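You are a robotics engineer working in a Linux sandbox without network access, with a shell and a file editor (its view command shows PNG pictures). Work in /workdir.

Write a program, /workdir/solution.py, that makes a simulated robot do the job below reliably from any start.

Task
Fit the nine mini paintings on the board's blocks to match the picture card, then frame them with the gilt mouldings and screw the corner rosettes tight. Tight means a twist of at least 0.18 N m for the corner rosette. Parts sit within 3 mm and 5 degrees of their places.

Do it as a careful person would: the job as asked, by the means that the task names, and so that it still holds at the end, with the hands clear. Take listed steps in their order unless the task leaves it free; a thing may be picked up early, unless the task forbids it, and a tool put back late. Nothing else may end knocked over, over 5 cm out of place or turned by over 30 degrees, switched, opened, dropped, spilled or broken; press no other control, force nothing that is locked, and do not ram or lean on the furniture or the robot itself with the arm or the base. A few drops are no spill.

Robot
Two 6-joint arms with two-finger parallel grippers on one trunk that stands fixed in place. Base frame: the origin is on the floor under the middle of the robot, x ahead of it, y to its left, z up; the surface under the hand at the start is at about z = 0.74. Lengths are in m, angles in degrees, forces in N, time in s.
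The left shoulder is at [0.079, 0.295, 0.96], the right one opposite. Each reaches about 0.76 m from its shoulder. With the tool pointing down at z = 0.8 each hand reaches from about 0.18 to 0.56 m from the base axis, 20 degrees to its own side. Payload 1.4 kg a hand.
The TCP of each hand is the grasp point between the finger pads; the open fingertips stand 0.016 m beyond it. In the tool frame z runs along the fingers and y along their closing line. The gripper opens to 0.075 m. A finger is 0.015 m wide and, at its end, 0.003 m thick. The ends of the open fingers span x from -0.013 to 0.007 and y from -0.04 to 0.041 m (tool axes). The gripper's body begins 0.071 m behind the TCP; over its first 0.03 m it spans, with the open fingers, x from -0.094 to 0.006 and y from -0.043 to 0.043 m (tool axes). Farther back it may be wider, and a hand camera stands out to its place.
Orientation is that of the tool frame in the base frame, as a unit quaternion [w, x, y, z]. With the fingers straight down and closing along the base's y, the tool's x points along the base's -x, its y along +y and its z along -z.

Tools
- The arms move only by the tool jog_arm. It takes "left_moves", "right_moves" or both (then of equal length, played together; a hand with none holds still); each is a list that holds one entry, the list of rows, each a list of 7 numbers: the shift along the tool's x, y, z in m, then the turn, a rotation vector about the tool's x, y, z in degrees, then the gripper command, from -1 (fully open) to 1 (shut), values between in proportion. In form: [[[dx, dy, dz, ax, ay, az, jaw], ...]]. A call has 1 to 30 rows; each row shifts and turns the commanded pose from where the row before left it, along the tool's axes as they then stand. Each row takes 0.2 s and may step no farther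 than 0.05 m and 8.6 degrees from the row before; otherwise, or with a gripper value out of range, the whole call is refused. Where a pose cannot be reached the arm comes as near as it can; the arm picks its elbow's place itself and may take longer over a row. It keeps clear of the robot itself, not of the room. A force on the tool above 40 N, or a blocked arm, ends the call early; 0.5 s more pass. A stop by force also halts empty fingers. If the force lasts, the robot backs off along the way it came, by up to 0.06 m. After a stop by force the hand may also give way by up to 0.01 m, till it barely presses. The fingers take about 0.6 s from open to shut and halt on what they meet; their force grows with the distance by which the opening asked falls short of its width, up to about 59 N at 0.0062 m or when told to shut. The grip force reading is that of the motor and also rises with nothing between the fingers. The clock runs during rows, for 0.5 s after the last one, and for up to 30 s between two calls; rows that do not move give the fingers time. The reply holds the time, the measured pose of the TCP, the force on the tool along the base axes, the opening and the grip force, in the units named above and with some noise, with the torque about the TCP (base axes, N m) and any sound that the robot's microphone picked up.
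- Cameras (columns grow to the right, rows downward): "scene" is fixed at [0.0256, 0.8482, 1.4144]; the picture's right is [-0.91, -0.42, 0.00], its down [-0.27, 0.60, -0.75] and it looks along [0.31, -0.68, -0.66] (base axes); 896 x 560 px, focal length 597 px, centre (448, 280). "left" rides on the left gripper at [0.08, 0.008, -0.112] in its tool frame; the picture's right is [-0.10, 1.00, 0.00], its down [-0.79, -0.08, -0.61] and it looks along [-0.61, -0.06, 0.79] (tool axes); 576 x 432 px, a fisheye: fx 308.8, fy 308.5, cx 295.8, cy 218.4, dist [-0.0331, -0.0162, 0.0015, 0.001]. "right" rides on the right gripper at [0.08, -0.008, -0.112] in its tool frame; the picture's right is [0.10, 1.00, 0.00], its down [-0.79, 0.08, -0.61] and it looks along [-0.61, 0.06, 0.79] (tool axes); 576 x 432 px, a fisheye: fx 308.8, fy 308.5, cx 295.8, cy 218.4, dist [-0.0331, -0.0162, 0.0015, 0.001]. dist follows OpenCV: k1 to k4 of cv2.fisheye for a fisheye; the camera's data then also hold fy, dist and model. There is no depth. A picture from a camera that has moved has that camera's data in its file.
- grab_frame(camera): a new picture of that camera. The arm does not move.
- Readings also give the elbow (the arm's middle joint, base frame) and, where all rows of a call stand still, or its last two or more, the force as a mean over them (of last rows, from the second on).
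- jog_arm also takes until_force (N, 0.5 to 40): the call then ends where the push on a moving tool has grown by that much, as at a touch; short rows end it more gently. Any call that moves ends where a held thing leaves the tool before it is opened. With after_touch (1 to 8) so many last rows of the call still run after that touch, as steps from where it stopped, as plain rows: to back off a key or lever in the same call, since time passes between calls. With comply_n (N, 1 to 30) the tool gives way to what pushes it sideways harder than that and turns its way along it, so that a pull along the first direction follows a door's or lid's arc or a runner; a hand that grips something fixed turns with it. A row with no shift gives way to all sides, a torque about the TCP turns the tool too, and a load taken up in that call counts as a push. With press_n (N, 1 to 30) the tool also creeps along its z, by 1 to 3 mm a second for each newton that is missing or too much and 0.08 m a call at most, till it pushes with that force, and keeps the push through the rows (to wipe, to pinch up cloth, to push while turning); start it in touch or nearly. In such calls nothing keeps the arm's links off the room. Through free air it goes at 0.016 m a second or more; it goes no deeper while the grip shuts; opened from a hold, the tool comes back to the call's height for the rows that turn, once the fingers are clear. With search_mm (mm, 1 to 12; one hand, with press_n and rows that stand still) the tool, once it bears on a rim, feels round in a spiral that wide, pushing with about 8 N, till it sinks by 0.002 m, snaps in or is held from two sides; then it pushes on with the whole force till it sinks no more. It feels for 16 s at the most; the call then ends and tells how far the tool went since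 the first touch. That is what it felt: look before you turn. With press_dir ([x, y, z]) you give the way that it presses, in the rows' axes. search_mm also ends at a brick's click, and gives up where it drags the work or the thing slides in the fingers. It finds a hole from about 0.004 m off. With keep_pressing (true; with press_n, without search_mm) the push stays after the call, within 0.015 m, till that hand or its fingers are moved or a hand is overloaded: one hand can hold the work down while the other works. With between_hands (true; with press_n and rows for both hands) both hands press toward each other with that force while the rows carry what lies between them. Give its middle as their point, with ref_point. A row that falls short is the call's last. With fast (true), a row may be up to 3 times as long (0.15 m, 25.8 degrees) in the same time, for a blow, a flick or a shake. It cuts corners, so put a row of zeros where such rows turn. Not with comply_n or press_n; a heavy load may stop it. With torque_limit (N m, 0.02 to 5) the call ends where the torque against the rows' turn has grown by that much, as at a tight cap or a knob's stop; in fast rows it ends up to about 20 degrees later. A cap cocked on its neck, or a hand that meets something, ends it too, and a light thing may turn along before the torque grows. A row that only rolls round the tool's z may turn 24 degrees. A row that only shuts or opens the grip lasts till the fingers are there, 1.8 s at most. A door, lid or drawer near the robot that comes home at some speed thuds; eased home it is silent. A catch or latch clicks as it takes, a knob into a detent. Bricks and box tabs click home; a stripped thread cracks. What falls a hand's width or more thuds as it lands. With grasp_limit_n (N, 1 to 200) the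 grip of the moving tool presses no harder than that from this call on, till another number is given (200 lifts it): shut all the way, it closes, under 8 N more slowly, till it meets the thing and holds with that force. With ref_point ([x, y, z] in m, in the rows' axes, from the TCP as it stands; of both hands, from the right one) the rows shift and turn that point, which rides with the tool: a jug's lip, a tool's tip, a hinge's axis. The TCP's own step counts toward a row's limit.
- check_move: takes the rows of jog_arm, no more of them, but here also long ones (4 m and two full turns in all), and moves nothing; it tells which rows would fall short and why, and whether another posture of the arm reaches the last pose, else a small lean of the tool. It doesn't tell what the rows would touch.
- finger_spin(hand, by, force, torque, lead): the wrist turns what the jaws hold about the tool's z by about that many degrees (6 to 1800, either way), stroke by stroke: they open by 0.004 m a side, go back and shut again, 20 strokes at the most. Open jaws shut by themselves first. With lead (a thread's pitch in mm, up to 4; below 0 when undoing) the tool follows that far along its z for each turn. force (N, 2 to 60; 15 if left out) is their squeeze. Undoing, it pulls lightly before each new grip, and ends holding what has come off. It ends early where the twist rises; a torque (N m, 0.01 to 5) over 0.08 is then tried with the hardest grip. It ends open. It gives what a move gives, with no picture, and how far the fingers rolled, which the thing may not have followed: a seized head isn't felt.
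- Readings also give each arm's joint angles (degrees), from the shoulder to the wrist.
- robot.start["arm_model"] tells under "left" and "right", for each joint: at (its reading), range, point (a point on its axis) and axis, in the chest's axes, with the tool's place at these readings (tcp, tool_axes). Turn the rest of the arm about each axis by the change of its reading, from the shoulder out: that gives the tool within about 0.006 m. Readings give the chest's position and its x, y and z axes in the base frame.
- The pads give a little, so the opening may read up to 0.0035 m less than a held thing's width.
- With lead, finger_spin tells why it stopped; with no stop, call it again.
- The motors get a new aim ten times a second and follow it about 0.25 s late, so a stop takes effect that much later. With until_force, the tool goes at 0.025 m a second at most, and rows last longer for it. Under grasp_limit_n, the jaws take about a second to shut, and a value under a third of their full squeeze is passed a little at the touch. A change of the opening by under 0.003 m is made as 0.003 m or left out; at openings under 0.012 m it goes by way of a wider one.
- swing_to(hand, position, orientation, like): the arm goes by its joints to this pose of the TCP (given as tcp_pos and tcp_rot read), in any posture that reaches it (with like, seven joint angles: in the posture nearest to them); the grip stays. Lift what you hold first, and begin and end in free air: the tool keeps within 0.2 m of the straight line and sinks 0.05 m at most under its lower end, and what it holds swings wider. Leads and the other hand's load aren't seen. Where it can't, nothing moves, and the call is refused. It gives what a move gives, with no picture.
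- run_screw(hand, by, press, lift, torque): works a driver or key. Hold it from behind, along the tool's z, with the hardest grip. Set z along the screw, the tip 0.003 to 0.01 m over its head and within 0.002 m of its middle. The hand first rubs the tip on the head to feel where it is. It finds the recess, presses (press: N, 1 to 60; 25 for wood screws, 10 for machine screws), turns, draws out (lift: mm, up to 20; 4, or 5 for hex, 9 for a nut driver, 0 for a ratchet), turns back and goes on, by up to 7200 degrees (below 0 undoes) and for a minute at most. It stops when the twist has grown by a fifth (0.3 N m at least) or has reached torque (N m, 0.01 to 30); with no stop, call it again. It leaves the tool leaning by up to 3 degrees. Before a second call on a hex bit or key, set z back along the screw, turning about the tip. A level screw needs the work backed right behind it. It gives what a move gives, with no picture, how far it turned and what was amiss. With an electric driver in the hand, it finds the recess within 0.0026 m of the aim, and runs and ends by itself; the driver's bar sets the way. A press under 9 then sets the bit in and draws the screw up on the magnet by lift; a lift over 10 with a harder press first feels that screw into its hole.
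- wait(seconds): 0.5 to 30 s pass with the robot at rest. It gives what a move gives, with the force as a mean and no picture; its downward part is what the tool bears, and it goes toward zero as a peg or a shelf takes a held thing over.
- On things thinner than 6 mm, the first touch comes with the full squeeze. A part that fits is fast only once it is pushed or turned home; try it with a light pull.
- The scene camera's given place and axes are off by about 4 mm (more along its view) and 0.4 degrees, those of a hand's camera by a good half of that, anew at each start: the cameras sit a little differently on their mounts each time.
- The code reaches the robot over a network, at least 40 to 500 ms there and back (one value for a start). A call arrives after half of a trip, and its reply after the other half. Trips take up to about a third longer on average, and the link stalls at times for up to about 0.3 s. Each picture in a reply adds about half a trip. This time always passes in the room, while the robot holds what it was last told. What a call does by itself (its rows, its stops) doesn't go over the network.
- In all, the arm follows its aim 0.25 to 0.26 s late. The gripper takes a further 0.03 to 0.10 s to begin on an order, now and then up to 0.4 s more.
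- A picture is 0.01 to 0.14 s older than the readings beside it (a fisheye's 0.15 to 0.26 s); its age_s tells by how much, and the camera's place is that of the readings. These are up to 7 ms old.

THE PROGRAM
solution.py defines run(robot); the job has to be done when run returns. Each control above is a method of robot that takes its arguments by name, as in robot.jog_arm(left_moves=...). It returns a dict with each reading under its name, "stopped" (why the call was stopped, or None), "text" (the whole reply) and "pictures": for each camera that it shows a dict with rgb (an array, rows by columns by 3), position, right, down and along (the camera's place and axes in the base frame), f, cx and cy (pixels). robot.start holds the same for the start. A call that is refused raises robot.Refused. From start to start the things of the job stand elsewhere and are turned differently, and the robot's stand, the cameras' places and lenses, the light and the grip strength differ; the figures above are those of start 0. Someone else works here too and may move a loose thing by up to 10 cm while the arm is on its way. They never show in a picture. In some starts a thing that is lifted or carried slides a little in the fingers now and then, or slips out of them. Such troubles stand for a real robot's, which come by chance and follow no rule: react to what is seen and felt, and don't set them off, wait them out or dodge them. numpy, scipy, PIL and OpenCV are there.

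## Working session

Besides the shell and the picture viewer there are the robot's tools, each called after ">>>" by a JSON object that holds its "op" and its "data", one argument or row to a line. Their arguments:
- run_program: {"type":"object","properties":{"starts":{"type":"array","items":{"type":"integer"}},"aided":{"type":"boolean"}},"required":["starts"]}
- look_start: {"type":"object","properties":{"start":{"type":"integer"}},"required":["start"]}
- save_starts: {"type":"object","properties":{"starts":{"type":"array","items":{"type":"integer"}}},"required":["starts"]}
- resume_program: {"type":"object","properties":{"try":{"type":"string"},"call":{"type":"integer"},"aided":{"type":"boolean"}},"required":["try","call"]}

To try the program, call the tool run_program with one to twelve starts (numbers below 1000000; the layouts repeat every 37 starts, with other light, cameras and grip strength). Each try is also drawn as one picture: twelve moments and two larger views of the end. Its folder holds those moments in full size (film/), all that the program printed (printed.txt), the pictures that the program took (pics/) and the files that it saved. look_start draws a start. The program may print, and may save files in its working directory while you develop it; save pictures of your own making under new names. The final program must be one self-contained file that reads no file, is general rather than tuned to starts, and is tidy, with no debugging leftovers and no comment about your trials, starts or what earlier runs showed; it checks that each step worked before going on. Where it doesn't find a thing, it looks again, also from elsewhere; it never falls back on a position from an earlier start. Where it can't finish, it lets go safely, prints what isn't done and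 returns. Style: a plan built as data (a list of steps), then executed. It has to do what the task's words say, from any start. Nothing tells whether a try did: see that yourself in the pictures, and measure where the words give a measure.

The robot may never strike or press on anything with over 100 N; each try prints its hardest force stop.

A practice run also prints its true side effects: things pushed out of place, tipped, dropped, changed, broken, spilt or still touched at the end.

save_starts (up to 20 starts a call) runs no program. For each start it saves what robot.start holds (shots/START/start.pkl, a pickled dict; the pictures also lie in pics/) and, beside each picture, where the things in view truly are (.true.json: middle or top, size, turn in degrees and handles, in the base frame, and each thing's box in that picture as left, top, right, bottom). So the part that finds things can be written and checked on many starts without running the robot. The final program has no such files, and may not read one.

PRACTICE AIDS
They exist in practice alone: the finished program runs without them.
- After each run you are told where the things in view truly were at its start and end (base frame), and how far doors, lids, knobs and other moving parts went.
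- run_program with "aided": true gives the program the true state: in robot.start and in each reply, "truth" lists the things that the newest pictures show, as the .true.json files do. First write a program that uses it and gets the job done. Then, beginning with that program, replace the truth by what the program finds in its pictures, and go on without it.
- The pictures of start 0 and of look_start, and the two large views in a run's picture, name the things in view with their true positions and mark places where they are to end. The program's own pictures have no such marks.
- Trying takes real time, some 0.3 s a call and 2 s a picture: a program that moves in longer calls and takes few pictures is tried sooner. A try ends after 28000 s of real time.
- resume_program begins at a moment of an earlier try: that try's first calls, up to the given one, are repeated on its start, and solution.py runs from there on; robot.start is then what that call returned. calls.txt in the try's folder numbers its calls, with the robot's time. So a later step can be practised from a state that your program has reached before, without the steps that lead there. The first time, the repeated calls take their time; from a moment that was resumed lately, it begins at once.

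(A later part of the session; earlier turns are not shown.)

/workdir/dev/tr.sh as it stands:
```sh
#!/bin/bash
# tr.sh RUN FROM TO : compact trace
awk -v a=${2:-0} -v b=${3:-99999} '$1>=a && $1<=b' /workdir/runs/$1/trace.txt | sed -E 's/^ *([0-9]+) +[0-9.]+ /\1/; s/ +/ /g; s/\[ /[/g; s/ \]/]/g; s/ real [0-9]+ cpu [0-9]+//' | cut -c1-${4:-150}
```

```bash
cd /workdir; cat src/f_scene.py
```

```text
# ---------------------------------------------------------------------------------------- scene

GRAIN = 2 * MM
GRID_X, GRID_Y = np.meshgrid(np.arange(550) * GRAIN, np.arange(-450, 451) * GRAIN)


@dataclass(eq=False)
class Part:
    """A part, its pose while it lies at a known spot, and where it was last known to be.
    Once it is fitted, its place is the pose in the board's frame where it belongs."""
    kind: Kind
    front: list
    pose: np.ndarray = None
    last_known: np.ndarray = None
    place: np.ndarray = None
    face_down: bool = False
    checked: bool = False
    tight: bool = False

    @property
    def shape(self):
        return BACKS[self.kind] if self.face_down else self.front

    @property
    def hull(self):
        return apply(self.pose, self.shape[0].hull)

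    @property
    def looks(self):
        return self.shape if self.place is None else {MOULDING: LAID_MOULDING, ROSETTE: SET_ROSETTE}.get(self.kind, self.shape)

    def pattern(self):
        return Pattern(self.shape, 2 * MM if self.kind is ROSETTE else 2.5 * MM, 3)

    def lose(self, near=None):
        self.last_known, self.pose, self.place = self.pose if near is None else near, None, None
        self.checked = self.tight = False


def cells_of(points):
    """The columns and rows of the scene's maps at which points lie."""
    cells = np.round(points[..., :2] / GRAIN).astype(np.int32) + np.int32([0, len(GRID_X) // 2])
    return np.clip(cells, 0, np.int32(GRID_X.shape[::-1]) - 1)


def at(chart, points):
    cells = cells_of(points)
    return chart[cells[..., 1], cells[..., 0]]


def blank():
    return np.zeros(GRID_X.shape, np.float32)


def paint(chart, points, value):
    return cv2.fillConvexPoly(chart, cv2.convexHull(cells_of(points)), float(value))


def widened(chart, by):
    size = 2 * round(by / GRAIN) + 1
    return cv2.dilate(chart, cv2.getStructuringElement(cv2.MORPH_ELLIPSE, (size, size)))


def blueness_in(view, height, clear):
    """A map of how blue a view shows the points at some height, and a map of where it shows them."""
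    pixels, eye = view.pixels(np.dstack([GRID_X, GRID_Y, height + 0 * GRID_X])), place_of(view.camera)
    return (np.log(sample(view.rgb, pixels) + 8) @ np.float32([-1, 0, 1]),
            (sample(clear, pixels) > 0) & (np.hypot(GRID_X - eye[0], GRID_Y - eye[1]) < 0.6))


def search_card(view):
    """The rough pose of the framed picture on the card."""
    pattern = Pattern(CARD, 4 * MM, 3)
    planes = [upright(x, 0, TABLE, yaw * DEG - QUARTER) @ CARD_STAND for x in np.arange(0.5, 0.9, 0.025) for yaw in (-9, 0, 9)]
    return max((search(view, [pattern], plane, (0.45, 0.02), [0])[0] for plane in planes), key=lambda match: match[0])[2]


def sight_card(view, guess):
    """The pose of the framed picture on the card near a guess, or None."""
    found = fit(view, CARD, guess, (6 * MM, 12 * MM, 4 * DEG, 2 * DEG))
    found = fit(view, CARD, found.pose, (3 * MM, 8 * MM, 2 * DEG, 1 * DEG))
    return found.pose if found.count > 200 and found.support > 0.8 else None


def read_artworks(views, card):
    """The card's nine artworks, each from the nearest view that shows it whole."""
    sightings, arts = [(view, sight_card(view, card)) for view in views], []
    for row, column in CELLS:
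        tiles = [(view, pose @ shift(-column * TILE_PITCH, row * TILE_PITCH)) for view, pose in sightings if pose is not None]
        tiles.sort(key=lambda tile: norm(place_of(tile[0].camera) - place_of(tile[1])))
        faces = [view.flatten(tile, TILE_HALF, TILE_HALF / 20) for view, tile in tiles]
        arts += [rgb for rgb, usable in faces if usable.mean() > 0.98][:1]
    return arts


def fit_mitres(view, pose, spread, clear):
    """Fits only the ends of a moulding, which may lie farther along it by some spread."""
    return fit_within(view, MITRES, pose, np.diag([spread, 0.5 * MM, 1e-4, 1e-4, 1e-4, 1e-4]), clear)


def shows_face(view, part, pose):
    """Whether a part shows the side that it is taken to: a rosette its red gem or its dark hole, a painting its plain back."""
    def colours(outline, height):
        points = apply(pose, np.c_[outline, [height] * len(outline)])
        return (sample(view.rgb, view.pixels(points)[None])[0] + 8)[view.shows(points) | ~view.shows(points).any()]
    if part.kind is not ROSETTE:
        return not part.face_down or (np.log(colours(np.vstack([disc(0.02, 24), disc(8 * MM, 8)]), 0.012)) @ OPPONENT)[:, 1:].std(0).max() < 0.04
    hole, gem, rim = (np.median(colours(disc(radius, 12), 0.012), 0) for radius in (1.5 * MM, 3.3 * MM, 0.011))
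    is_red = gem[0] / rim[0] > 1.12 * gem[1] / rim[1]
    return not is_red and hole[0] < 0.72 * rim[0] if part.face_down else is_red


class Scene:
    """What is known of the table: where the card, the board and the parts are."""

    def __init__(self):
        self.board = self.board_home = self.working_pose = None
        self.paintings, self.parts = [], []
        self.off_table = blank()
        self.card_relief = np.float32(np.clip((GRID_X - 0.54) * np.tan(60 * DEG), 0, 0.29))  # until the card is found

    def loose(self, kind=None):
        return [part for part in self.parts if part.place is None and kind in (None, part.kind)]

    def strays(self):
        """The loose parts that lie on the board."""
        return [part for part in self.loose() if part.pose is not None and self.over_board(part.pose)]

    def fitted(self, kind=None):
        return [part for part in self.parts if part.place is not None and kind in (None, part.kind)]

    def is_complete(self):
        return not self.loose() and all(part.tight for part in self.fitted(ROSETTE))

    def rosettes_on(self, place):
        """The rosettes that are fitted over the ends of a moulding's place."""
        return [part for part in self.fitted(ROSETTE) if miss(part.place, place)[0] < 0.15]

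    def clamped_ends(self, moulding):
        tight = [place_of(part.place) for part in self.fitted(ROSETTE) if part.tight]
        return np.array([any(norm(end - place) < 0.05 for place in tight) for end in apply(moulding.place, MOULDING_ENDS)])

    def place_near(self, part):
        """The free place that a loose part has all but reached, or None."""
        places = {MOULDING: MOULDING_PLACES, ROSETTE: ROSETTE_PLACES}.get(part.kind) or [PAINTING_PLACES[self.paintings.index(part)]]
        for place in places:
            aside, above, angle = miss(part.pose, self.board @ place)
            if not self.part_at(place) and aside < 0.014 and above < 5 * MM and (part.kind is ROSETTE or angle < 6 * DEG):
                return place
        return None

    def doubt_all(self):
        for part in self.parts:
            part.checked = False

    def part_at(self, place):
        return next((part for part in self.parts if part.place is place), None)

    def set_card(self, card):
        foot = levelled(card @ shift(0, -0.154))
        across, behind, _ = np.moveaxis(apply(inv(foot), np.dstack([GRID_X, GRID_Y, 0 * GRID_X])), -1, 0)
        self.card_relief = np.float32(np.clip((behind + 0.008) * np.tan(60 * DEG), 0, 0.29) * (abs(across - 0.06) < 0.23))

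    def set_board(self, board):
        """Takes in a new pose of the board; what lies on it has gone along."""
        for part in self.parts:
            if part.pose is not None and self.over_board(part.pose):
                part.pose = board @ inv(self.board) @ part.pose
        self.board = board

    def over_board(self, pose):
        return bool(BOARD[0].covers(place_of(inv(self.board) @ pose)[:2], 5 * MM))

    def set_table(self, views):
        """Finds the table's top: the patch around the board that has the colour next to the board."""
        blueness, shown = map(np.array, zip(*(blueness_in(view, TABLE, view.clear) for view in views)))
        count = shown.sum(0)
        blueness = (blueness * shown).sum(0) / (count + 1e-6)
        board = paint(blank(), apply(self.board, BOARD[0].hull), 1)
        usual = np.median(blueness[(widened(board, 0.06) > widened(board, 0.02)) & (count > 0)])
        blue = cv2.morphologyEx(np.uint8((blueness > usual - 0.18) & (count > 0)), cv2.MORPH_OPEN, np.ones((9, 9)))
        _, patches = cv2.connectedComponents(blue | np.uint8(widened(board, 0.03)))
        top = (patches == at(patches, place_of(self.board))) & (blue > 0)
        top &= GRID_X > np.median(top.argmax(1)[top.any(1)]) * GRAIN - 4 * MM
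        self.off_table = cv2.fillConvexPoly(blank() + 1, cv2.convexHull(np.int32(np.argwhere(top)[:, ::-1])), 0)

    def search_standing(self, views):
        """Where most views show something unknown standing on the table (x across it), or None."""
        open_table, votes, count = widened(self.off_table + self.card_relief, 0.01) == 0, blank(), blank()
        for view in views:
            blueness, shown = blueness_in(view, TABLE + 0.012, self.unhidden(view, None, True))
            shown &= open_table
            if shown.any():
                votes += shown & (blueness < np.median(blueness[shown]) - 0.3)
                count += shown
        _, patches = cv2.connectedComponents(np.uint8((votes >= 3) & (votes > 0.7 * count)))
        sizes = np.bincount(patches.ravel())
        sizes[patches[widened(np.float32(~open_table), GRAIN) > 0]] = 0
        if sizes.max() < 20:
            return None
        points = np.dstack([GRID_X, GRID_Y])[patches == sizes.argmax()]
        across = np.linalg.eigh(np.cov(points.T))[1][:, 0]
        return upright(*points.mean(0), TABLE, np.arctan2(*across[::-1]))

    def relief(self, without=None):
        """A map of how high things stand over the table."""
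        bodies = [] if self.board is None else [apply(self.board, prism.hull) for prism in BOARD + STUDS]
        bodies += [part.hull for part in self.parts if part is not without and part.pose is not None]
        heights = blank()
        for points in sorted(bodies, key=lambda points: points[:, 2].max()):
            paint(heights, points, points[:, 2].max() - TABLE)
        return np.maximum(heights, self.card_relief)

    def unhidden(self, view, without=None, beside_board=False):
        """The usable pixels of a view, less those that other loose parts or rosettes, the hand's load and perhaps the board cover."""
        hulls = [part.hull for part in self.parts if part is not without and part.pose is not None
                 and (part.place is None or part.kind is ROSETTE or beside_board)]
        if view.arm.held not in (None, without):
            hulls.append(apply(view.hand @ view.arm.load, view.arm.held.shape[0].hull))
        return view.without(hulls + [apply(self.board, BOARD[0].hull)] * beside_board)

    def shape_of(self, parts):
        """Some fitted parts as one shape, in the board's frame."""
        return [prism.moved(levelled(inv(self.board) @ part.pose)) for part in parts for prism in part.looks]

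    def sight_board(self, view, spread=3 * MM, guess=None):
        """Measures the board anew in a view; loose mouldings guide the fit only roughly. Returns whether that worked."""
        guess = self.board if guess is None else guess
        guess, clear = upright(*place_of(guess)[:2], TABLE, yaw_of(guess)), self.unhidden(view)
        shape, height, lean = BOARD + self.shape_of(self.fitted()), 2 * MM, 0.4 * DEG
        firm = shape
        if self.fitted(MOULDING):
            firm, height, lean = self.shape_of(self.fitted(PAINTING)), 0.4 * MM, 0.12 * DEG
        found = fit(view, shape, guess, (spread, height, lean, spread * 5), clear)
        found = fit(view, firm, found.pose, (1.2 * MM, height, lean, 0.4 * DEG), clear)
        good = found.count >= 60 and found.support > 0.6
        if good:
            self.set_board(found.pose)
        return good

    def search_board(self, view):
        """Searches a view for the board around its last place. Returns whether it was found."""
        pattern = Pattern(BOARD + self.shape_of(self.fitted()), 3 * MM, 4)
        score, _, pose = search(view, [pattern], self.board @ shift(z=BLOCK_TOP), (0.14, 0.14), np.arange(-40, 41, 4) * DEG)[0]
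        return score > 0.25 and self.sight_board(view, 5 * MM, pose @ shift(z=-BLOCK_TOP))

    def sight(self, view, part, guess, spread=5 * MM, height=1.5 * MM, lean=0.3 * DEG):
        """Measures a part near a guess. Returns its fit if the picture bears it out, else None."""
        clear = self.unhidden(view, part, not self.over_board(guess))
        twist = 1e-4 if part.kind is ROSETTE else spread / norm(part.shape[0].outline[0])
        rough = fit(view, part.shape, guess, (spread, height, lean, twist), clear).pose
        if part.kind is MOULDING:
            rough = max((fit_mitres(view, rough @ shift(along), 8 * MM, clear) for along in (0, -0.02, 0.02)), key=lambda found: found.count).pose
        found = fit(view, part.shape, rough, (1.5 * MM, height, lean, min(twist, 1 * DEG)), clear)
        return found if found.count >= 30 and found.support >= 0.65 and found.pose[2, 3] > TABLE - 0.011 else None

    def sits(self, view, part):
        """Whether a view shows a fitted painting on its block, or a rosette on its stud."""
        place = self.board @ part.place
        if part.kind is PAINTING:
            found = self.sight(view, part, place, 2 * MM, 2 * MM, 1.5 * DEG)
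            good = found and self.recognise(view, found) is part and np.less(miss(found.pose, place), (2.2 * MM, 4 * MM, 3 * DEG)).all()
        else:
            spread = np.diag([1 * MM, 1 * MM, 4 * MM, 1e-3, 1e-3, 1e-3])
            found = fit_within(view, GEM, place @ shift(z=-5 * MM), spread, view.clear)
            aside, above, _ = miss(found.pose, place)
            good = found.support > 0.65 and shows_face(view, part, found.pose) and aside < 2.5 * MM and above < 2 * MM
        if good:
            part.pose = found.pose
        return bool(good)

    def gaps(self, view, part):
        """How far outward of its place each end of a laid moulding lies, or None. It goes by
        the paintings and by the edge that the moulding turns away from the camera."""
        clear = view.without([rosette.hull for rosette in self.fitted(ROSETTE)])
        board = fit(view, self.shape_of(self.fitted(PAINTING)), self.board, (1.5 * MM, 1.5 * MM, 0.3 * DEG, 0.5 * DEG), clear).pose
        place = board @ part.place
        edge = INNER_EDGE if place_of(inv(place) @ view.camera)[Y] > 0 else OUTER_EDGE
        found = fit(view, edge, place, (3 * MM, 1e-5, 1e-5, 1.2 * DEG), clear)
        if found.count < 35 or found.support < 0.7:
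            return None
        part.pose = self.board @ inv(board) @ found.pose
        return apply(inv(place) @ found.pose, MOULDING_ENDS)[:, Y]

    def recognise(self, view, found):
        """Which painting a fit shows, or None. It turns the fit upright."""
        scores = likeness(view, found.pose, [painting.front[0].colour for painting in self.paintings])
        index, quarters = np.unravel_index(scores.argmax(), scores.shape)
        found.pose = found.pose @ turn(Z, quarters * QUARTER)
        return self.paintings[index] if scores.max() > 0.6 else None

    def identify(self, view, part, guess, height, lean):
        """Like sight, but it also makes sure which painting it is, and which way round and up a part lies."""
        turns = {PAINTING: range(0, 90, 15), MOULDING: (0, 180), ROSETTE: (0,)}[part.kind]
        fits = [self.sight(view, part, guess @ turn(Z, angle * DEG), 4 * MM, height, lean) for angle in turns]
        fits = [found for found in fits if found and shows_face(view, part, found.pose)]
        if part.kind is MOULDING:
            clear = self.unhidden(view, part, not self.over_board(guess))
            fits = [fit_mitres(view, found.pose, 1 * MM, clear) for found in fits]
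            fits = [found for found in fits if found.count >= 12 and found.support > 0.6]
        found = max(fits, key=lambda found: found.count, default=None)
        if found and part.kind is PAINTING and self.recognise(view, found) is not (None if part.face_down else part):
            return None
        return found

    def search_parts(self, views, parts, anyhow=False):
        """Searches views for parts that lie flat on the table, or anyhow on top of something."""
        level, height, lean = (TABLE + 0.015, 8 * MM, 8 * DEG) if anyhow else (TABLE, 1.5 * MM, 0.3 * DEG)
        for kind, least in product((PAINTING, MOULDING, ROSETTE), (0.55, 0.3)):
            for view in views:
                wanted = [part for part in parts if part.kind is kind and part.pose is None]
                models = wanted if kind is PAINTING else wanted[:1]
                middle = place_of(view.camera) - 0.5 * (view.camera[2, 3] - TABLE) * view.hand[:3, 2] / view.hand[2, 2]
                matches = search(view, [model.pattern() for model in models], shift(*middle[:2], level + 0.01), (0.26, 0.26),
                                 np.multiply(kind.yaws, DEG), 1 if kind is PAINTING else 6, self.unhidden(view)) if models else []
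                for score, index, pose in matches:
                    part = wanted[index] if kind is PAINTING else next((part for part in wanted if part.pose is None), None)
                    if part and score > least and not self.taken(pose, kind) and (anyhow or not self.over_board(pose)):
                        found = self.identify(view, part, pose @ shift(z=-0.01), height, lean)
                        if found and not self.taken(found.pose, kind):
                            part.pose = found.pose
                            self.refine(views, part, height, lean)

    def review(self, view):
        """Measures the board and the loose parts that should be in plain sight, and searches for those that are gone."""
        if view.shows(place_of(self.board)[None]).all() and view.steepness(self.board) > 0.5:
            self.sight_board(view, 6 * MM)
        for part in self.loose():
            if part.pose is not None and view.shows(part.hull).all() and view.steepness(part.pose) > 0.5:
                found = self.sight(view, part, part.pose, 4 * MM, 2 * MM, 1 * DEG)
                if found:
                    part.pose = found.pose
                else:
                    part.lose()
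        for face_down, anyhow in product((False, True), repeat=2):
            lost = [part for part in self.loose() if part.pose is None and (part.kind in BACKS or not face_down)]
            for part in lost:
                part.face_down = face_down
            self.search_parts([view], lost, anyhow)

    def refine(self, views, part, height, lean):
        """Measures a part again in the view that shows it best."""
        def worth(view):
            return view.shows(part.hull).mean() ** 3 * view.steepness(part.pose) / norm(place_of(view.camera) - place_of(part.pose))
        found = self.identify(max(views, key=worth), part, part.pose, height, lean)
        if found:
            part.pose = found.pose

    def taken(self, pose, kind):
        """Whether this spot is off the table, or the card, another loose part or a fitted part of this kind is there."""
        return at(self.card_relief + self.off_table, place_of(pose)) > 0.02 or any(
            part.shape[0].covers(place_of(inv(part.pose) @ pose)[:2], 4 * MM)
            for part in self.parts if part.pose is not None and (part.place is None or part.kind is kind))
```

```bash
cd /workdir; cat runs/048_start34/printed.txt | tail -30; wc -l runs/048_start34/trace.txt; grep -n -i "step\|setback" runs/048_start34/trace.txt | tail -40 | cut -c1-160
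```

```text
check moulding 4: the moulding does not sit in its place
check moulding 4: the moulding does not sit in its place
lay moulding 4: the board is not where it was
recover: the spot on the table is not free
recover: the spot on the table is not free
recover: the spot on the table is not free
recover: the spot on the table is not free
recover: the spot on the table is not free
Not done: find lost parts; lay moulding 4; check moulding 4; tighten rosette 3; tighten rosette 4; check painting 1; check painting 2; check painting 3; check painting 4; check painting 5; check painting 6; check painting 7; check painting 8; check painting 9; slide the board back
638 runs/048_start34/trace.txt
19: 103  213.6    step (0.350 -0.032 0.757 h90 t9) lean8.8 F [-4.8 -1.4  2.7] gap 0.0285
20: 104  215.2    step (0.351 -0.033 0.757 h90 t9) lean8.9 F [-6.2 -0.2  4.1] gap 0.0285
21: 105  216.8    step (0.351 -0.033 0.757 h90 t9) lean9.3 F [-7.3 -1.1  5.3] gap 0.0285
22: 106  218.3    step (0.357 -0.032 0.757 h90 t10) lean10.4 F [-5.7  0.2  3.1] gap 0.0285
23: 107  219.9    step (0.360 -0.031 0.758 h90 t10) lean10.5 F [-5.5 -1.6  2.4] gap 0.0285
24: 108  221.5    step (0.370 -0.028 0.758 h90 t11) lean10.6 F [-5.  -2.3  0.5] gap 0.0285
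25: 109  223.1    step (0.381 -0.024 0.758 h90 t10) lean10.2 F [-4.9 -1.4  0.8] gap 0.0285
26: 110  224.7    step (0.391 -0.021 0.758 h90 t9) lean9.5 F [-4.9 -1.4 -0.1] gap 0.0285
27: 111  226.2    step (0.400 -0.019 0.758 h90 t10) lean10.1 F [-4.8 -1.6  0. ] gap 0.0285
564:1301 2120.7  SETBACK Setback('the moulding does not sit in its place')
596:1367 2274.8  SETBACK Setback('the moulding does not sit in its place')
605:1387 2298.7  SETBACK Setback('the board is not where it was')
611:1399 2314.2  SETBACK Setback('the spot on the table is not free')
617:1411 2328.5  SETBACK Setback('the spot on the table is not free')
623:1423 2342.8  SETBACK Setback('the spot on the table is not free')
629:1435 2356.2  SETBACK Setback('the spot on the table is not free')
635:1447 2370.1  SETBACK Setback('the spot on the table is not free')
```

```bash
cd /workdir; grep -n "==\|STEP\|>>" runs/048_start34/trace.txt | tail -20 | cut -c1-140; bash dev/tr.sh 048_start34 1150 1390 170
```

```text
471:1057 1572.9  ===== check moulding 1 real 1773 cpu 121
474:1060 1582.3  ===== check moulding 2 real 1779 cpu 122
477:1063 1591.1  ===== check moulding 3 real 1785 cpu 122
480:1066 1598.9  ===== check moulding 4 real 1790 cpu 123
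483:1068 1602.5  ===== tighten rosette 2 real 1793 cpu 123
524:1184 1832.7  ===== check moulding 1 real 2190 cpu 129
527:1187 1838.7  ===== check moulding 2 real 2194 cpu 130
530:1189 1842.5  ===== check moulding 3 real 2196 cpu 130
533:1192 1850.3  ===== check moulding 4 real 2201 cpu 131
565:1301 2120.7  ===== recover real 2452 cpu 200
566:1307 2129.7  ===== check moulding 4 real 2457 cpu 200
597:1367 2274.8  ===== recover real 2599 cpu 213
598:1373 2281.9  ===== lay moulding 4 real 2602 cpu 213
606:1387 2298.7  ===== recover real 2626 cpu 215
612:1399 2314.2  ===== recover real 2670 cpu 216
618:1411 2328.5  ===== recover real 2704 cpu 216
624:1423 2342.8  ===== recover real 2738 cpu 217
630:1435 2356.2  ===== recover real 2771 cpu 218
636:1447 2370.1  ===== clear the hands real 2804 cpu 218
637:1447 2370.1  ===== clear the hands real 2804 cpu 218
1150 sits True [-0.6 0.9 -6.7 -0. -0. 0.] n32 s1.00 B [399.4 -14.7 739.2 -1.6]
1151 lower [-0.7 1.2 -0.4 0.3 -0.1 0.] True
1153 stroke False z30.1 turned 179 T 0.02 F [-0.3 -1.7 -1.6] gap 0.0307
1157 sits True [-0.6 1. -7.1 -0. -0. -0.] n32 s1.00 B [399.4 -14.1 739.3 -1.7]
1158 lower [-1.5 0.5 -0.4 0.3 0.1 0.] True
1160 ! jog_arm [('stopped', 'stopped in row 15 (left hand): the torque grew by the amount asked; the commanded pose is now the measured one')]
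1171 stroke True z30.6 turned 115 T 0.41 F [-0.4 -1.2 -1.5] gap 0.03
1175 sits True [-0.6 1. -7.4 -0. -0. -0.] n32 s1.00 B [400.2 -13. 739.1 -2.2]
1177 lower [-0.5 2.8 0.3 0.5 0.2 -0.1] True
1181 stroke True z31.4 turned 3 T 0.51 F [-1.2 -0.5 0.5] gap 0.0303
1184 ===== check moulding 1
1187 look_at left (0.491 -0.005 0.880 h-15 t20) eye [-45. -140. 221.] n425 s0.86
1187 gaps [-0.5 -0.1] n66 s1.00
1187 ===== check moulding 2
1189 look_at left (0.406 0.091 0.831 h-90 t5) eye [7. 80. 200.] n802 s0.82
1189 gaps [0.9 0.5] n67 s1.00
1189 ===== check moulding 3
1192 look_at right (0.389 -0.161 0.877 h75 t19) eye [26. 146. 220.] n1058 s0.91
1192 gaps [-0.2 0.3] n67 s0.99
1192 ===== check moulding 4
1195 look_at left (0.254 -0.011 0.877 h0 t19) eye [-0. 148. 222.] n979 s0.88
1195 gaps [4.5 -0.] n67 s1.00
1195 nudge -0.06 0.0 0.03
1198 lower [1. -0.1 0.4 0.1 -0.2 -0.1] True
1202 look_at left (0.296 -0.010 0.833 h-0 t5) eye [3. 78. 203.] n860 s0.89
1202 gaps [4.5 0.2] n67 s0.99
1202 nudge -0.06 0.0 0.03
1205 lower [0.2 -0.7 -0.1 -0.2 0.2 -0.1] True
1209 look_at left (0.294 -0.009 0.831 h-1 t5) eye [4. 79. 202.] n858 s0.89
1209 gaps [4.6 0.1] n67 s0.99
1209 nudge -0.06 0.0 0.03
1212 lower [-0.8 0. 0.7 -0.1 0.1 -0.] True
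1216 look_at left (0.294 -0.009 0.831 h-1 t5) eye [4. 79. 201.] n854 s0.88
1216 gaps [4.7 0.1] n67 s0.99
1216 nudge -0.06 0.0 0.03
1219 lower [-0.9 -1.3 0.9 -0.3 0.1 0.1] True
1223 look_at left (0.292 -0.009 0.831 h-1 t5) eye [3. 80. 202.] n860 s0.89
1223 gaps [4.7 0.1] n67 s0.99
1223 nudge -0.06 0.0 0.03
1226 lower [-1. -2.3 0.6 -0.3 0.1 0.] True
1230 look_at left (0.292 -0.007 0.830 h-0 t4) eye [4. 80. 201.] n864 s0.90
1230 gaps [4.6 0.3] n68 s1.00
1230 nudge -0.06 0.0 0.03
1233 lower [-0.5 -1. 0. 0.1 -0.1 0.1] True
1237 look_at left (0.293 -0.009 0.830 h-1 t5) eye [4. 80. 201.] n858 s0.90
1237 gaps [4.6 0.1] n67 s0.99
1237 nudge -0.06 0.0 0.03
1240 lower [-3.1 -2.2 -0.1 -0.4 0.5 0.2] True
1242 find moulding
1296 tip_over (0.269 -0.040 0.740 h177 t0)
1301 SETBACK Setback('the moulding does not sit in its place')
1301 ===== recover
1307 ===== check moulding 4
1309 look_at left (0.291 -0.007 0.879 h-0 t5) eye [7. 83. 250.] n954 s0.86
1309 gaps [4.3 3.9] n60 s0.90
1309 nudge -0.06 0.0 0.03
1314 lower [1. 0.5 12.4 -0.1 0.3 -0.3] False
1317 look_at right (0.252 -0.002 0.877 h-15 t20) eye [22. 143. 219.] n988 s0.88
1317 gaps [8.1 7.5] n57 s0.85
1317 nudge -0.06 0.0 0.03
1321 lower [0.2 0.5 12. -0.2 0.2 0.] False
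1325 look_at left (0.288 -0.011 0.832 h-0 t5) eye [2. 78. 204.] n843 s0.87
1325 gaps [5.4 5.] n61 s0.91
1325 nudge -0.06 0.0 0.03
1329 lower [4.9 0.3 11.6 0.1 0.2 0.2] False
1332 look_at left (0.268 -0.011 0.835 h-0 t20) eye [2. 131. 178.] n858 s0.89
1332 gaps [9. 8.7] n55 s0.82
1332 nudge -0.06 0.0 0.03
1337 lower [1.3 0.6 11.7 -0. -0.1 -0.1] False
1341 look_at left (0.245 -0.009 0.878 h-0 t20) eye [2. 150. 222.] n994 s0.90
1341 gaps [8.4 7.9] n55 s0.83
1341 nudge -0.06 0.0 0.03
1345 lower [0.6 1.1 11.4 0.1 -0.1 -0.] False
1348 look_at left (0.249 -0.008 0.879 h-0 t20) eye [5. 147. 222.] n970 s0.87
1348 gaps [8.3 7.7] n57 s0.85
1348 nudge -0.06 0.0 0.03
1353 lower [-0.3 0.3 11.7 -0.1 0.1 -0.1] False
1356 look_at right (0.285 -0.009 0.883 h0 t5) eye [-12. 79. 251.] n989 s0.87
1356 gaps [4.6 4.2] n63 s0.95
1356 nudge -0.06 0.0 0.03
1360 lower [2.8 2.5 12.2 0.2 0.2 -0.2] False
1361 find moulding
1367 SETBACK Setback('the moulding does not sit in its place')
1367 ===== recover
1373 ===== lay moulding 4
1373 take right moulding 11 from (0.247 -0.066 0.748 h76 t10) to (0.284 -0.062 0.758 h88 t10) final e1.5
1375 sight moulding OK [3.6 2.6 6.8 0.2 1.5 0.3] n112 s0.94
1377 sight moulding OK [-0.1 -0.2 1.5 1. 0.6 -0.2] n107 s0.91
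1379 lower [-0.8 0.9 -0.7 0.2 -0.2 -0.] True
1382 grasp gap 0.0229
1384 see_load [53. -15.9] p10.5 s0.85
1387 SETBACK Setback('the board is not where it was')
1387 ===== recover
```

```bash
cd /workdir; bash dev/tr.sh 048_start34 560 1149 150 | grep -v "lower\|sits True\|see_load" | head -190; ls runs/048_start34 runs/048_start34/views | head -150 | tr '\n' ' '
```

```text
563 look_at right (0.255 -0.020 0.881 h-0 t20) eye [-9. 143. 222.] n1018 s0.90
563 gaps [4.4 5.3] n68 s1.00
563 nudge 0.06 0.002 0.03
571 look_at left (0.251 -0.020 0.878 h0 t20) eye [9. 144. 221.] n1006 s0.90
571 gaps [0.3 -0.7] n68 s1.00
571 ===== start rosette 1
571 take right rosette 14 from (0.598 -0.241 0.742 h0 t20) to (0.311 0.186 0.743 h64 t20) stage e2.7
574 sight rosette OK [-0.7 -1.8 2.1 -0.1 -0.5 -0.] n64 s1.00
576 sight rosette OK [-0.1 0.1 0.3 -0.1 -0.6 0.] n63 s0.98
581 grasp gap 0.0307
583 lay_down (0.310 0.185 0.740 h64 t0)
592 take left rosette 14 from (0.311 0.188 0.744 h64 t10) to (0.511 0.097 0.776 h-45 t10) final e0.1
596 sight rosette OK [0.4 1.9 -3.5 -0.1 -0.1 0.] n61 s0.95
601 sight rosette OK [1.3 0.1 0.6 0. -0.3 -0.] n61 s0.95
603 grasp gap 0.0307
608 see_work [-0.2 0.8 22.4 0.3 0.5 -44.8] B [398.2 -18.6 0.3] n841 s0.84 F [-0.7 1.4 -0.1] L [-1.2 -2.8] p9.5 s1.00
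610 see_work [-3.3 -2.3 4.5 0. 0. -44.9] B [397.8 -18.6 0.3] n789 s0.82 F [0.2 0.5 0.] L [-1.1 -2.8] p9.5 s1.00
613 touch 0.1 kin [1. 0.2 -0.6] Fz 3.3
615 see_work [3.6 2.8 6.2 0. -0.6 -44.9] B [398.1 -18.1 0.4] n744 s0.83 F [-1.6 0.8 -0.2] L [-1.2 -2.8] p9.5 s1.00
616 touch -0.9 kin [0.8 0.1 -1.1] Fz 0.4
619 see_work [-0.8 2.3 2.9 0. 0.9 -45.1] B [398. -18.4 0.3] n776 s0.84 F [0.5 -0.4 -1.] L [-1.4 -2.4] p9.5 s1.00
622 touch -0.9 kin [0.9 0.7 -1.1] Fz 0.6
624 see_work [0.8 -0.2 4.1 -0.1 -0.1 -44.9] B [398.3 -18.4 0.2] n717 s0.78 F [0.1 -0.8 -1.5] L [-1.3 -2.4] p9.5 s1.00
625 touch -0.5 kin [-0.3 0.5 -0.4] Fz -0.5
627 see_work [-0.1 0.4 4.4 -0. 0.1 -45.1] B [398. -18.5 0.2] n728 s0.79 F [-0.3 -0.3 -0.2] L [-1.3 -2.4] p9.5 s1.00
630 touch 0.1 kin [0.6 0.4 -0.] Fz 0.2
632 see_work [-1.6 1.4 5.2 0.1 0.1 -45.2] B [398.2 -18.6 0.1] n745 s0.80 F [0.9 -1. -0.5] L [-1.3 -2.4] p9.5 s1.00
635 touch 1.6 kin [3.9 0.9 1.] Fz -0.5
638 see_work [4. -2.1 9.8 0. -0.7 -44.9] B [397.5 -18.5 0.1] n713 s0.77 F [-1.6 0.1 -0.1] L [-1.3 -2.4] p9.5 s1.00
640 touch -0.3 kin [0.7 0.7 -0.4] Fz -0.2
643 see_work [0.9 0.2 6.4 -0.3 0. -45.] B [398.4 -18.8 0.] n725 s0.76 F [0.4 0.1 -0.7] L [-1.9 -2.4] p9.5 s1.00
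644 touch -1.2 kin [1.2 0.1 -1.4] Fz -0.2
647 see_work [0.7 0.8 6.3 -0. 0.4 -44.7] B [398.5 -18.9 0.] n730 s0.77 F [0.1 0. -0.5] L [-1.9 -2.4] p9.5 s1.00
648 touch -2.9 kin [-0.1 0.7 -3.4] Fz 3.0
652 is_fast True Fz -4.3 z-3.7
658 ===== check moulding 1
661 look_at right (0.486 -0.029 0.878 h14 t20) eye [47. -138. 218.] n401 s0.82
661 gaps [2.2 -0.9] n77 s1.00
661 ===== check moulding 2
664 look_at left (0.400 0.128 0.881 h-90 t20) eye [10. 149. 223.] n935 s0.84
664 gaps [4.2 0.6] n67 s1.00
664 ===== check moulding 3
667 look_at right (0.399 -0.165 0.879 h90 t20) eye [-5. 145. 219.] n964 s0.86
667 gaps [2.2 0.6] n67 s0.99
667 ===== check moulding 4
669 look_at right (0.254 -0.019 0.878 h0 t20) eye [-10. 144. 220.] n976 s0.87
669 gaps [0.5 1.] n68 s1.00
669 ===== start rosette 2
669 take right rosette 12 from (0.248 -0.428 0.742 h30 t10) to (0.284 0.096 0.774 h45 t10) final e0.0
671 sight rosette OK [-0.1 0.3 1. -0.1 -0.4 -0.] n64 s1.00
674 sight rosette OK [0.3 -0.3 1.1 -0. -0.2 -0.] n64 s1.00
679 grasp gap 0.0307
683 see_work [-1.2 -0.2 22.9 0.1 -0.2 44.6] B [398.2 -19.7 -0.] n850 s0.97 F [-0.8 -1.5 0.] L [-0.9 -2.9] p9.2 s1.00
685 see_work [0.3 -1.7 5.5 -0.2 -0.1 45.1] B [397.5 -20.6 -0.2] n707 s0.85 F [-0.3 0. -0.7] L [-0.9 -2.9] p9.2 s1.00
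687 touch 1.9 kin [-0.4 -0.8 1.2] Fz 5.2
689 see_work [-2.2 1.1 3.9 0.2 0. 45.2] B [397.6 -20.2 -0.2] n675 s0.91 F [-0.1 -1.2 -0.7] L [-0.9 -2.9] p9.2 s1.00
691 touch 1.2 kin [1.4 1. 0.5] Fz 3.6
693 see_work [-3.4 2.7 3.9 0. 0.3 45.1] B [398.6 -20.1 -0.2] n687 s0.92 F [1.2 1. -0.4] L [0.1 -4.5] p9.2 s1.00
696 touch -0.8 kin [-0.8 0.2 -1.] Fz 1.7
698 see_work [0.6 -1.7 1.6 -0.2 0.3 45.1] B [398.1 -20.7 -0.3] n715 s0.86 F [0. -0.4 -0.7] L [0. -4.5] p9.2 s1.00
701 touch -0.9 kin [-1. -0.4 -1.2] Fz 2.8
703 see_work [0.4 -2. 2.8 -0.3 0.2 44.9] B [397.7 -20.2 -0.1] n730 s0.88 F [-0.7 -0.7 -0.7] L [0. -4.5] p9.2 s1.00
706 touch -0.5 kin [0.3 -0.3 -1.1] Fz 3.7
708 see_work [1.4 1.6 5.2 0.2 -0.1 44.9] B [397.8 -19.9 -0.1] n681 s0.91 F [-0.9 -0.7 -0.9] L [0.1 -4.5] p9.2 s1.00
709 touch -0.2 kin [-1.7 -0.8 -0.2] Fz 2.1
711 see_work [0.5 -1.3 1.2 -0.3 0.2 44.9] B [397.7 -19.9 -0.2] n710 s0.86 F [-0.4 1.1 -1.2] L [0. -4.5] p9.2 s1.00
714 touch -1.5 kin [1. 0.6 -1.6] Fz -0.4
716 see_work [-1.4 -1.8 5. -0. 0. 44.9] B [397.3 -19.2 -0.1] n810 s0.95 F [1.1 1.3 -1.7] L [0.5 -4.5] p9.2 s1.00
719 touch -0.3 kin [1.1 0.2 -1.] Fz 3.7
721 see_work [1.8 0.1 4.6 0.1 -0.5 45.] B [397.4 -19.3 0.] n785 s0.95 F [0. -0.4 -0.3] L [0.5 -4.5] p9.2 s1.00
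722 touch -1.3 kin [0.7 -0.3 -1.6] Fz 1.4
724 see_work [0.7 -1. 5.4 -0.2 0.2 45.] B [397.8 -18.8 -0.] n794 s0.95 F [-0.4 -1.4 -0.6] L [0.5 -4.5] p9.2 s1.00
727 touch -0.9 kin [-2.2 -0.7 -0.9] Fz 2.0
729 see_work [0.9 -2.8 5.2 -0.4 0.4 44.9] B [397.3 -19.5 -0.] n846 s0.96 F [0.9 1.5 -0.3] L [0.6 -4.5] p9.2 s1.00
731 touch -0.1 kin [1.5 0.7 -0.8] Fz 2.6
733 see_work [-1.6 -1.8 1.2 -0.2 0.1 45.] B [397.3 -19.3 -0.] n782 s0.94 F [-0.4 -0.2 -0.9] L [0.6 -4.5] p9.2 s1.00
735 touch -0.6 kin [-0.4 0.4 -0.7] Fz 1.3
737 see_work [-0.4 -0.2 2.3 -0.3 0.1 45.] B [397.7 -19.7 0.] n726 s0.93 F [-1.1 -1.1 0.1] L [0.6 -4.5] p9.2 s1.00
740 touch -0.8 kin [1.1 -0.1 -1.3] Fz 2.4
742 see_work [3.9 0.1 3.6 -0. -0.2 45.] B [397.4 -18.6 -0.] n757 s0.95 F [-0.7 -2.3 0.1] L [0.6 -4.5] p9.2 s1.00
745 touch -1.4 kin [-0.6 -0.8 -1.5] Fz 1.7
747 see_work [1.2 -0.1 6.2 -0.1 -0.1 44.8] B [397.4 -19.2 -0.] n771 s0.95 F [0.6 1.4 -0.4] L [0.6 -4.5] p9.2 s1.00
748 touch -2.2 kin [0.7 1.2 -2.7] Fz 1.9
750 is_fast True Fz -3.4 z-2.8
755 ===== check moulding 1
757 look_at right (0.482 -0.023 0.879 h15 t20) eye [43. -141. 218.] n404 s0.83
757 gaps [1.2 0.1] n75 s0.99
757 ===== check moulding 2
760 look_at left (0.399 0.129 0.878 h-90 t20) eye [6. 150. 223.] n942 s0.85
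760 gaps [1. 1.4] n66 s1.00
760 ===== check moulding 3
764 look_at right (0.397 -0.167 0.876 h90 t20) eye [-6. 146. 217.] n946 s0.85
764 gaps [0.9 2.9] n68 s1.00
764 ===== check moulding 4
766 look_at right (0.252 -0.019 0.878 h0 t20) eye [-8. 145. 220.] n971 s0.87
766 gaps [0.4 2.4] n67 s1.00
766 ===== start rosette 3
766 take right rosette 10 from (0.624 -0.441 0.742 h0 t30) to (0.532 -0.470 0.743 h48 t30) stage e2.0
768 sight rosette OK [-3.1 -1.2 4.4 -0. -0.8 -0.] n61 s0.95
773 sight rosette OK [-2.2 0.1 -0.7 -0.1 -0.8 0.] n60 s0.94
781 grasp gap 0.0311
783 lay_down (0.531 -0.471 0.740 h48 t0)
791 take right rosette 10 from (0.531 -0.472 0.747 h48 t10) to (0.283 -0.133 0.775 h30 t10) final e0.0
793 sight rosette OK [0.7 -0.1 -2.2 -0.1 -0.3 0.] n63 s0.98
796 sight rosette OK [-0.4 -0.1 -0.1 0. -0.3 -0.] n64 s1.00
800 grasp gap 0.0311
804 see_work [-0.1 0.6 25.3 -0.3 0. 29.9] B [397.3 -19.7 0.2] n381 s0.93 F [0.4 0.2 -0.6] L [-0.6 -2.1] p9.3 s1.00
806 see_work [1.7 -4. 4.3 -0.4 0.3 30.] B [396.9 -20.7 -0.] n281 s0.95 F [-0.4 -0.3 -0.5] L [-0.6 -2.1] p9.3 s1.00
807 touch 0.7 kin [-0.2 -0.5 -0.5] Fz 8.1
809 see_work [0.5 4. 5.7 0.5 -0.4 30.3] B [397.3 -19.9 -0.1] n277 s0.96 F [0.4 0.8 -1.5] L [-0.6 -2.1] p9.3 s1.00
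812 touch 0.3 kin [-3.1 0.2 -0.2] Fz 6.2
814 see_work [-2.6 0.6 6.1 -0.1 0.4 29.6] B [397.4 -20.3 0.] n273 s0.95 F [-0.2 -0.5 -0.8] L [-0.3 -2.5] p9.3 s1.00
817 touch -1.7 kin [-1.5 -0.1 -2.4] Fz 6.0
819 is_fast True Fz -4.8 z-3.0
824 ===== check moulding 1
826 look_at right (0.485 -0.029 0.877 h15 t20) eye [46. -138. 218.] n416 s0.86
826 gaps [0.6 0.1] n76 s1.00
826 ===== check moulding 2
829 look_at left (0.398 0.126 0.879 h-90 t20) eye [11. 148. 223.] n928 s0.83
829 gaps [1.3 0.3] n66 s1.00
829 ===== check moulding 3
832 look_at right (0.400 -0.169 0.879 h90 t20) eye [-7. 148. 220.] n907 s0.82
832 gaps [0.9 2.2] n68 s1.00
832 ===== check moulding 4
834 look_at right (0.251 -0.022 0.876 h0 t20) eye [-9. 144. 218.] n959 s0.87
834 gaps [-0.1 3.1] n67 s1.00
834 ===== start rosette 4
834 take right rosette 16 from (0.655 -0.171 0.742 h15 t40) to (0.562 -0.221 0.743 h21 t40) stage e2.4
836 sight rosette OK [-1.8 -2.3 2.6 0.1 -0.8 -0.] n59 s0.92
839 sight rosette OK [-0.2 -0. -0.7 -0.2 -0.3 -0.] n44 s0.69
844 grasp gap 0.0303
846 lay_down (0.560 -0.221 0.740 h21 t0)
854 take right rosette 16 from (0.564 -0.221 0.746 h21 t10) to (0.512 -0.134 0.776 h60 t10) final e0.0
857 sight rosette OK [-0.2 0.5 -3.7 0. -0.3 -0.] n64 s1.00
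863 sight rosette OK [0. -0.4 1.8 -0.2 -0.4 -0.] n64 s1.00
872 grasp gap 0.0303
877 see_work [-1.8 -2.5 20. 0.2 0.1 59.2] B [398.2 -20.1 0.5] n854 s0.83 F [1.6 1. -1.1] L [-0.8 -1.8] p9.1 s1.00
879 see_work [5.3 0. 9.7 -0.1 -0.7 60.] B [398.5 -21.3 0.4] n833 s0.87 F [-0.2 -0.5 0.2] L [-0.8 -1.8] p9.1 s1.00
882 touch 0.2 kin [-0.9 1.5 -0.2] Fz 3.5
884 see_work [-6.4 -1.6 1.9 0.2 0.8 60.2] B [398.3 -20. 0.4] n775 s0.84 F [0.1 0. -1.] L [-0.8 -1.8] p9.1 s1.00
886 touch -0.3 kin [2.4 -1.4 -1.] Fz 2.1
888 see_work [2.6 5.5 9.9 -0.2 -0.9 60.] B [398.5 -22.1 0.3] n820 s0.85 F [-0.5 0.4 -0.4] L [-0.9 -1.5] p9.1 s1.00
891 touch -1.0 kin [0.4 0.1 -1.8] Fz 4.7
895 is_fast True Fz -3.2 z-1.9
900 ===== check moulding 1
902 look_at right (0.489 -0.030 0.879 h15 t20) eye [46. -135. 219.] n377 s0.80
902 gaps [-0.5 0.3] n67 s1.00
902 ===== check moulding 2
905 look_at left (0.397 0.128 0.879 h-90 t20) eye [8. 151. 223.] n901 s0.81
905 gaps [0.9 0.2] n66 s1.00
905 ===== check moulding 3
908 look_at right (0.399 -0.170 0.878 h90 t20) eye [-4. 149. 220.] n954 s0.86
908 gaps [1.1 3.] n67 s0.99
908 nudge 0.00 0.0 0.03
915 look_at right (0.399 -0.167 0.879 h90 t20) eye [-5. 145. 221.] n945 s0.85
915 gaps [-0.4 -0.4] n68 s1.00
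915 ===== check moulding 4
917 look_at right (0.254 -0.021 0.880 h0 t20) eye [-6. 143. 222.] n982 s0.88
917 gaps [1.5 2.4] n67 s1.00
917 nudge 0.00 0.0 0.03
925 look_at left (0.253 -0.020 0.878 h-0 t20) eye [10. 146. 222.] n1023 s0.91
925 gaps [0. -0.] n67 s1.00
925 ===== tighten rosette 1
932 stroke False z32.0 turned 180 T 0.02 F [0.7 -0.3 -0.9] gap 0.0307
941 stroke False z30.1 turned 179 T 0.03 F [-0.7 0.7 -3.3] gap 0.0307
949 stroke False z32.0 turned 179 T 0.06 F [1.4 1.8 -0.3] gap 0.0307
958 stroke False z31.9 turned 179 T 0.04 F [-1.5 0.9 -0.4] gap 0.0307
966 stroke False z31.5 turned 179 T 0.04 F [1. 0.3 -0.5] gap 0.0307
975 stroke False z30.6 turned 179 T 0.05 F [-0.7 1.6 -2.7] gap 0.0307
985 stroke False z31.8 turned 179 T 0.0 F [-0.1 1.2 -0.7] gap 0.0307
993 stroke False z32.3 turned 179 T 0.01 F [1.7 1.1 -0.5] gap 0.0307
1005 stroke False z31.3 turned 179 T -0.01 F [2.8 -0.7 -0.5] gap 0.0307
1017 stroke False z30.1 turned 179 T 0.01 F [-0.6 -0.1 -0.8] gap 0.0307
1025 stroke False z31.5 turned 179 T 0.0 F [-1.1 0.2 0.1] gap 0.0303
1034 ! jog_arm [('stopped', 'stopped in row 14 (left hand): the torque grew by the amount asked; the commanded pose is now the measured one')]
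1044 stroke True z30.1 turned 111 T 0.44 F [0.2 0.6 2.1] gap 0.03
1054 stroke True z31.9 turned 1 T 0.43 F [-0.6 -1.2 2.3] gap 0.0303
1057 ===== check moulding 1
1060 look_at right (0.486 -0.030 0.880 h15 t20) eye [46. -137. 220.] n377 s0.80
1060 gaps [-0.3 0.2] n66 s1.00
1060 ===== check moulding 2
1063 look_at left (0.400 0.122 0.878 h-90 t20) eye [13. 146. 221.] n939 s0.84
1063 gaps [0.7 0.6] n66 s1.00
1063 ===== check moulding 3
1066 look_at right (0.401 -0.166 0.880 h90 t20) eye [-7. 147. 222.] n949 s0.85
1066 gaps [-0.3 0.4] n68 s1.00
1066 ===== check moulding 4
1068 look_at right (0.254 -0.022 0.876 h1 t20) eye [-7. 142. 220.] n961 s0.86
1068 gaps [0.5 0.3] n67 s1.00
1068 ===== tighten rosette 2
runs/048_start34: calls.pkl calls.txt ck film film.png pics printed.txt solution.py trace.txt views  runs/048_start34/views: 10.pkl 1009.pkl 1021.pkl 1029.pkl 1048.pkl 1060.pkl 1063.pkl 1066.pkl 1068.pkl 1071.pkl 1079.pkl 1088.pkl 1097.pkl 1105.pkl 1112.pkl 1120.pkl 1127.pkl 1136.pkl 1143.pkl 115.pkl 1150.pkl 1157.pkl 1175.pkl 118.pkl 1187.pkl 1189.pkl 1192.pkl 1195.pkl 1197.pkl 12.pkl 1202.pkl 1204.pkl 1209.pkl 1211.pkl 1216.pkl 1218.pkl 1223.pkl 1225.pkl 123.pkl 1230.pkl 1232.pkl 1237.pkl 1239.pkl 1245.pkl 1247.pkl 1249.pkl 1251.pkl 1253.pkl 1255.pkl 1258.pkl 1261.pkl 1263.pkl 1265.pkl 1267.pkl 1269.pkl 1271.pkl 1273.pkl 1275.pkl 1279.pkl 1281.pkl 1283.pkl 1285.pkl 1287.pkl 1289.pkl 1291.pkl 1294.pkl 1296.pkl 1301.pkl 1309.pkl 131.pkl 1312.pkl 1317.pkl 1319.pkl 1325.pkl 1327.pkl 133.pkl 1332.pkl 1335.pkl 1341.pkl 1343.pkl 1348.pkl 1351.pkl 1356.pkl 1358.pkl 1363.pkl 1365.pkl 1367.pkl 137.pkl 1375.pkl 1377.pkl 1384.pkl 1387.pkl 139.pkl 1394.pkl 1396.pkl 14.pkl 1406.pkl 1408.pkl 1418.pkl 1420.pkl 1430.pkl 1432.pkl 144.pkl 1442.pkl 1444.pkl 146.pkl 149.pkl 153.pkl 155.pkl 158.pkl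 16.pkl 161.pkl 163.pkl 168.pkl 170.pkl 173.pkl 18.pkl 181.pkl 183.pkl 192.pkl 195.pkl 199.pkl 20.pkl 201.pkl 204.pkl 206.pkl 211.pkl 215.pkl 22.pkl 221.pkl 232.pkl 235.pkl 239.pkl 24.pkl 241.pkl 246.pkl 248.pkl 
```

```bash
cd /workdir; bash dev/tr.sh 048_start34 1068 1150 150; cd dev; python rv.py 048_start34 1068,1195,1202,1209 2 1.3
```

```text
1068 look_at right (0.254 -0.022 0.876 h1 t20) eye [-7. 142. 220.] n961 s0.86
1068 gaps [0.5 0.3] n67 s1.00
1068 ===== tighten rosette 2
1071 sits True [-0.3 1.2 -2.2 -0. -0. -0.] n32 s1.00 B [397.2 -18.8 738.8 0.6]
1073 lower [-0.2 -0.3 -0.9 -0.1 -0.1 0.2] True
1075 stroke False z29.1 turned 179 T 0.03 F [0.8 -1.1 -3.3] gap 0.0307
1079 sits True [-0.3 1. -2.4 -0. -0. -0.] n32 s1.00 B [397.4 -18.2 739.3 -0.]
1080 lower [-1.3 5.1 -1. 0.8 0.2 0.1] True
1084 stroke False z30.7 turned 179 T 0.04 F [0.5 -1.4 0.3] gap 0.0307
1088 sits True [-0.3 0.9 -3.2 -0. -0. -0.] n32 s1.00 B [397.4 -17.5 739.2 -0.3]
1089 lower [0.6 0.8 -1.9 0.4 0.2 0.4] True
1093 stroke False z31.3 turned 180 T 0.02 F [0.8 -1.6 0.] gap 0.0307
1097 sits True [-0.3 1. -3.7 -0. -0. -0.] n32 s1.00 B [397.1 -17.6 739. -0.4]
1098 lower [-1.3 1.8 -1.1 0.3 0. 0.] True
1101 stroke False z31.2 turned 179 T 0.0 F [2.1 -1.7 -0.6] gap 0.0307
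1105 sits True [-0.3 0.8 -4. -0. -0. -0.] n32 s1.00 B [397.1 -17.4 739. -0.4]
1106 lower [-0.5 1.5 -0.5 0.2 0.1 0.1] True
1108 stroke False z30.3 turned 179 T 0.04 F [1.2 -1.3 -0.9] gap 0.0307
1112 sits True [-0.4 1.1 -4.3 -0. -0. -0.] n32 s1.00 B [397.2 -17.3 739.1 -0.4]
1113 lower [-1.7 3.4 -1.2 0.6 0.3 0.] True
1116 stroke False z31.4 turned 179 T 0.06 F [1.1 -2.6 0.3] gap 0.0307
1120 sits True [-0.4 0.9 -5. -0. -0. -0.] n32 s1.00 B [397.4 -17.3 739.3 -0.5]
1121 lower [-0.7 1.7 -0.7 0.4 0.3 0.1] True
1123 stroke False z29.4 turned 179 T 0.02 F [0.8 0. -1.8] gap 0.0307
1127 sits True [-0.4 0.9 -5.4 -0. -0. -0.] n32 s1.00 B [397.5 -16. 739.1 -1.]
1128 lower [-2.4 3.1 -1.8 0.9 0.4 0.3] True
1132 stroke False z30.3 turned 179 T 0.04 F [0.3 -1.5 -3.7] gap 0.0307
1136 sits True [-0.5 0.9 -5.8 -0. -0. -0.] n32 s1.00 B [397.8 -15.8 739.1 -1.1]
1137 lower [-0.4 -1.1 0. 0. -0. 0.2] True
1139 stroke False z30.1 turned 179 T 0.02 F [-1.4 0.1 -3.1] gap 0.0307
1143 sits True [-0.5 0.9 -6.2 -0. -0. -0.] n32 s1.00 B [398.3 -15.2 738.7 -1.4]
1144 lower [-0.9 -0.7 0.3 0.1 -0.1 0.1] True
1146 stroke False z30.1 turned 179 T 0.05 F [-0.4 0.1 -2.9] gap 0.0307
1150 sits True [-0.6 0.9 -6.7 -0. -0. 0.] n32 s1.00 B [399.4 -14.7 739.2 -1.6]
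```

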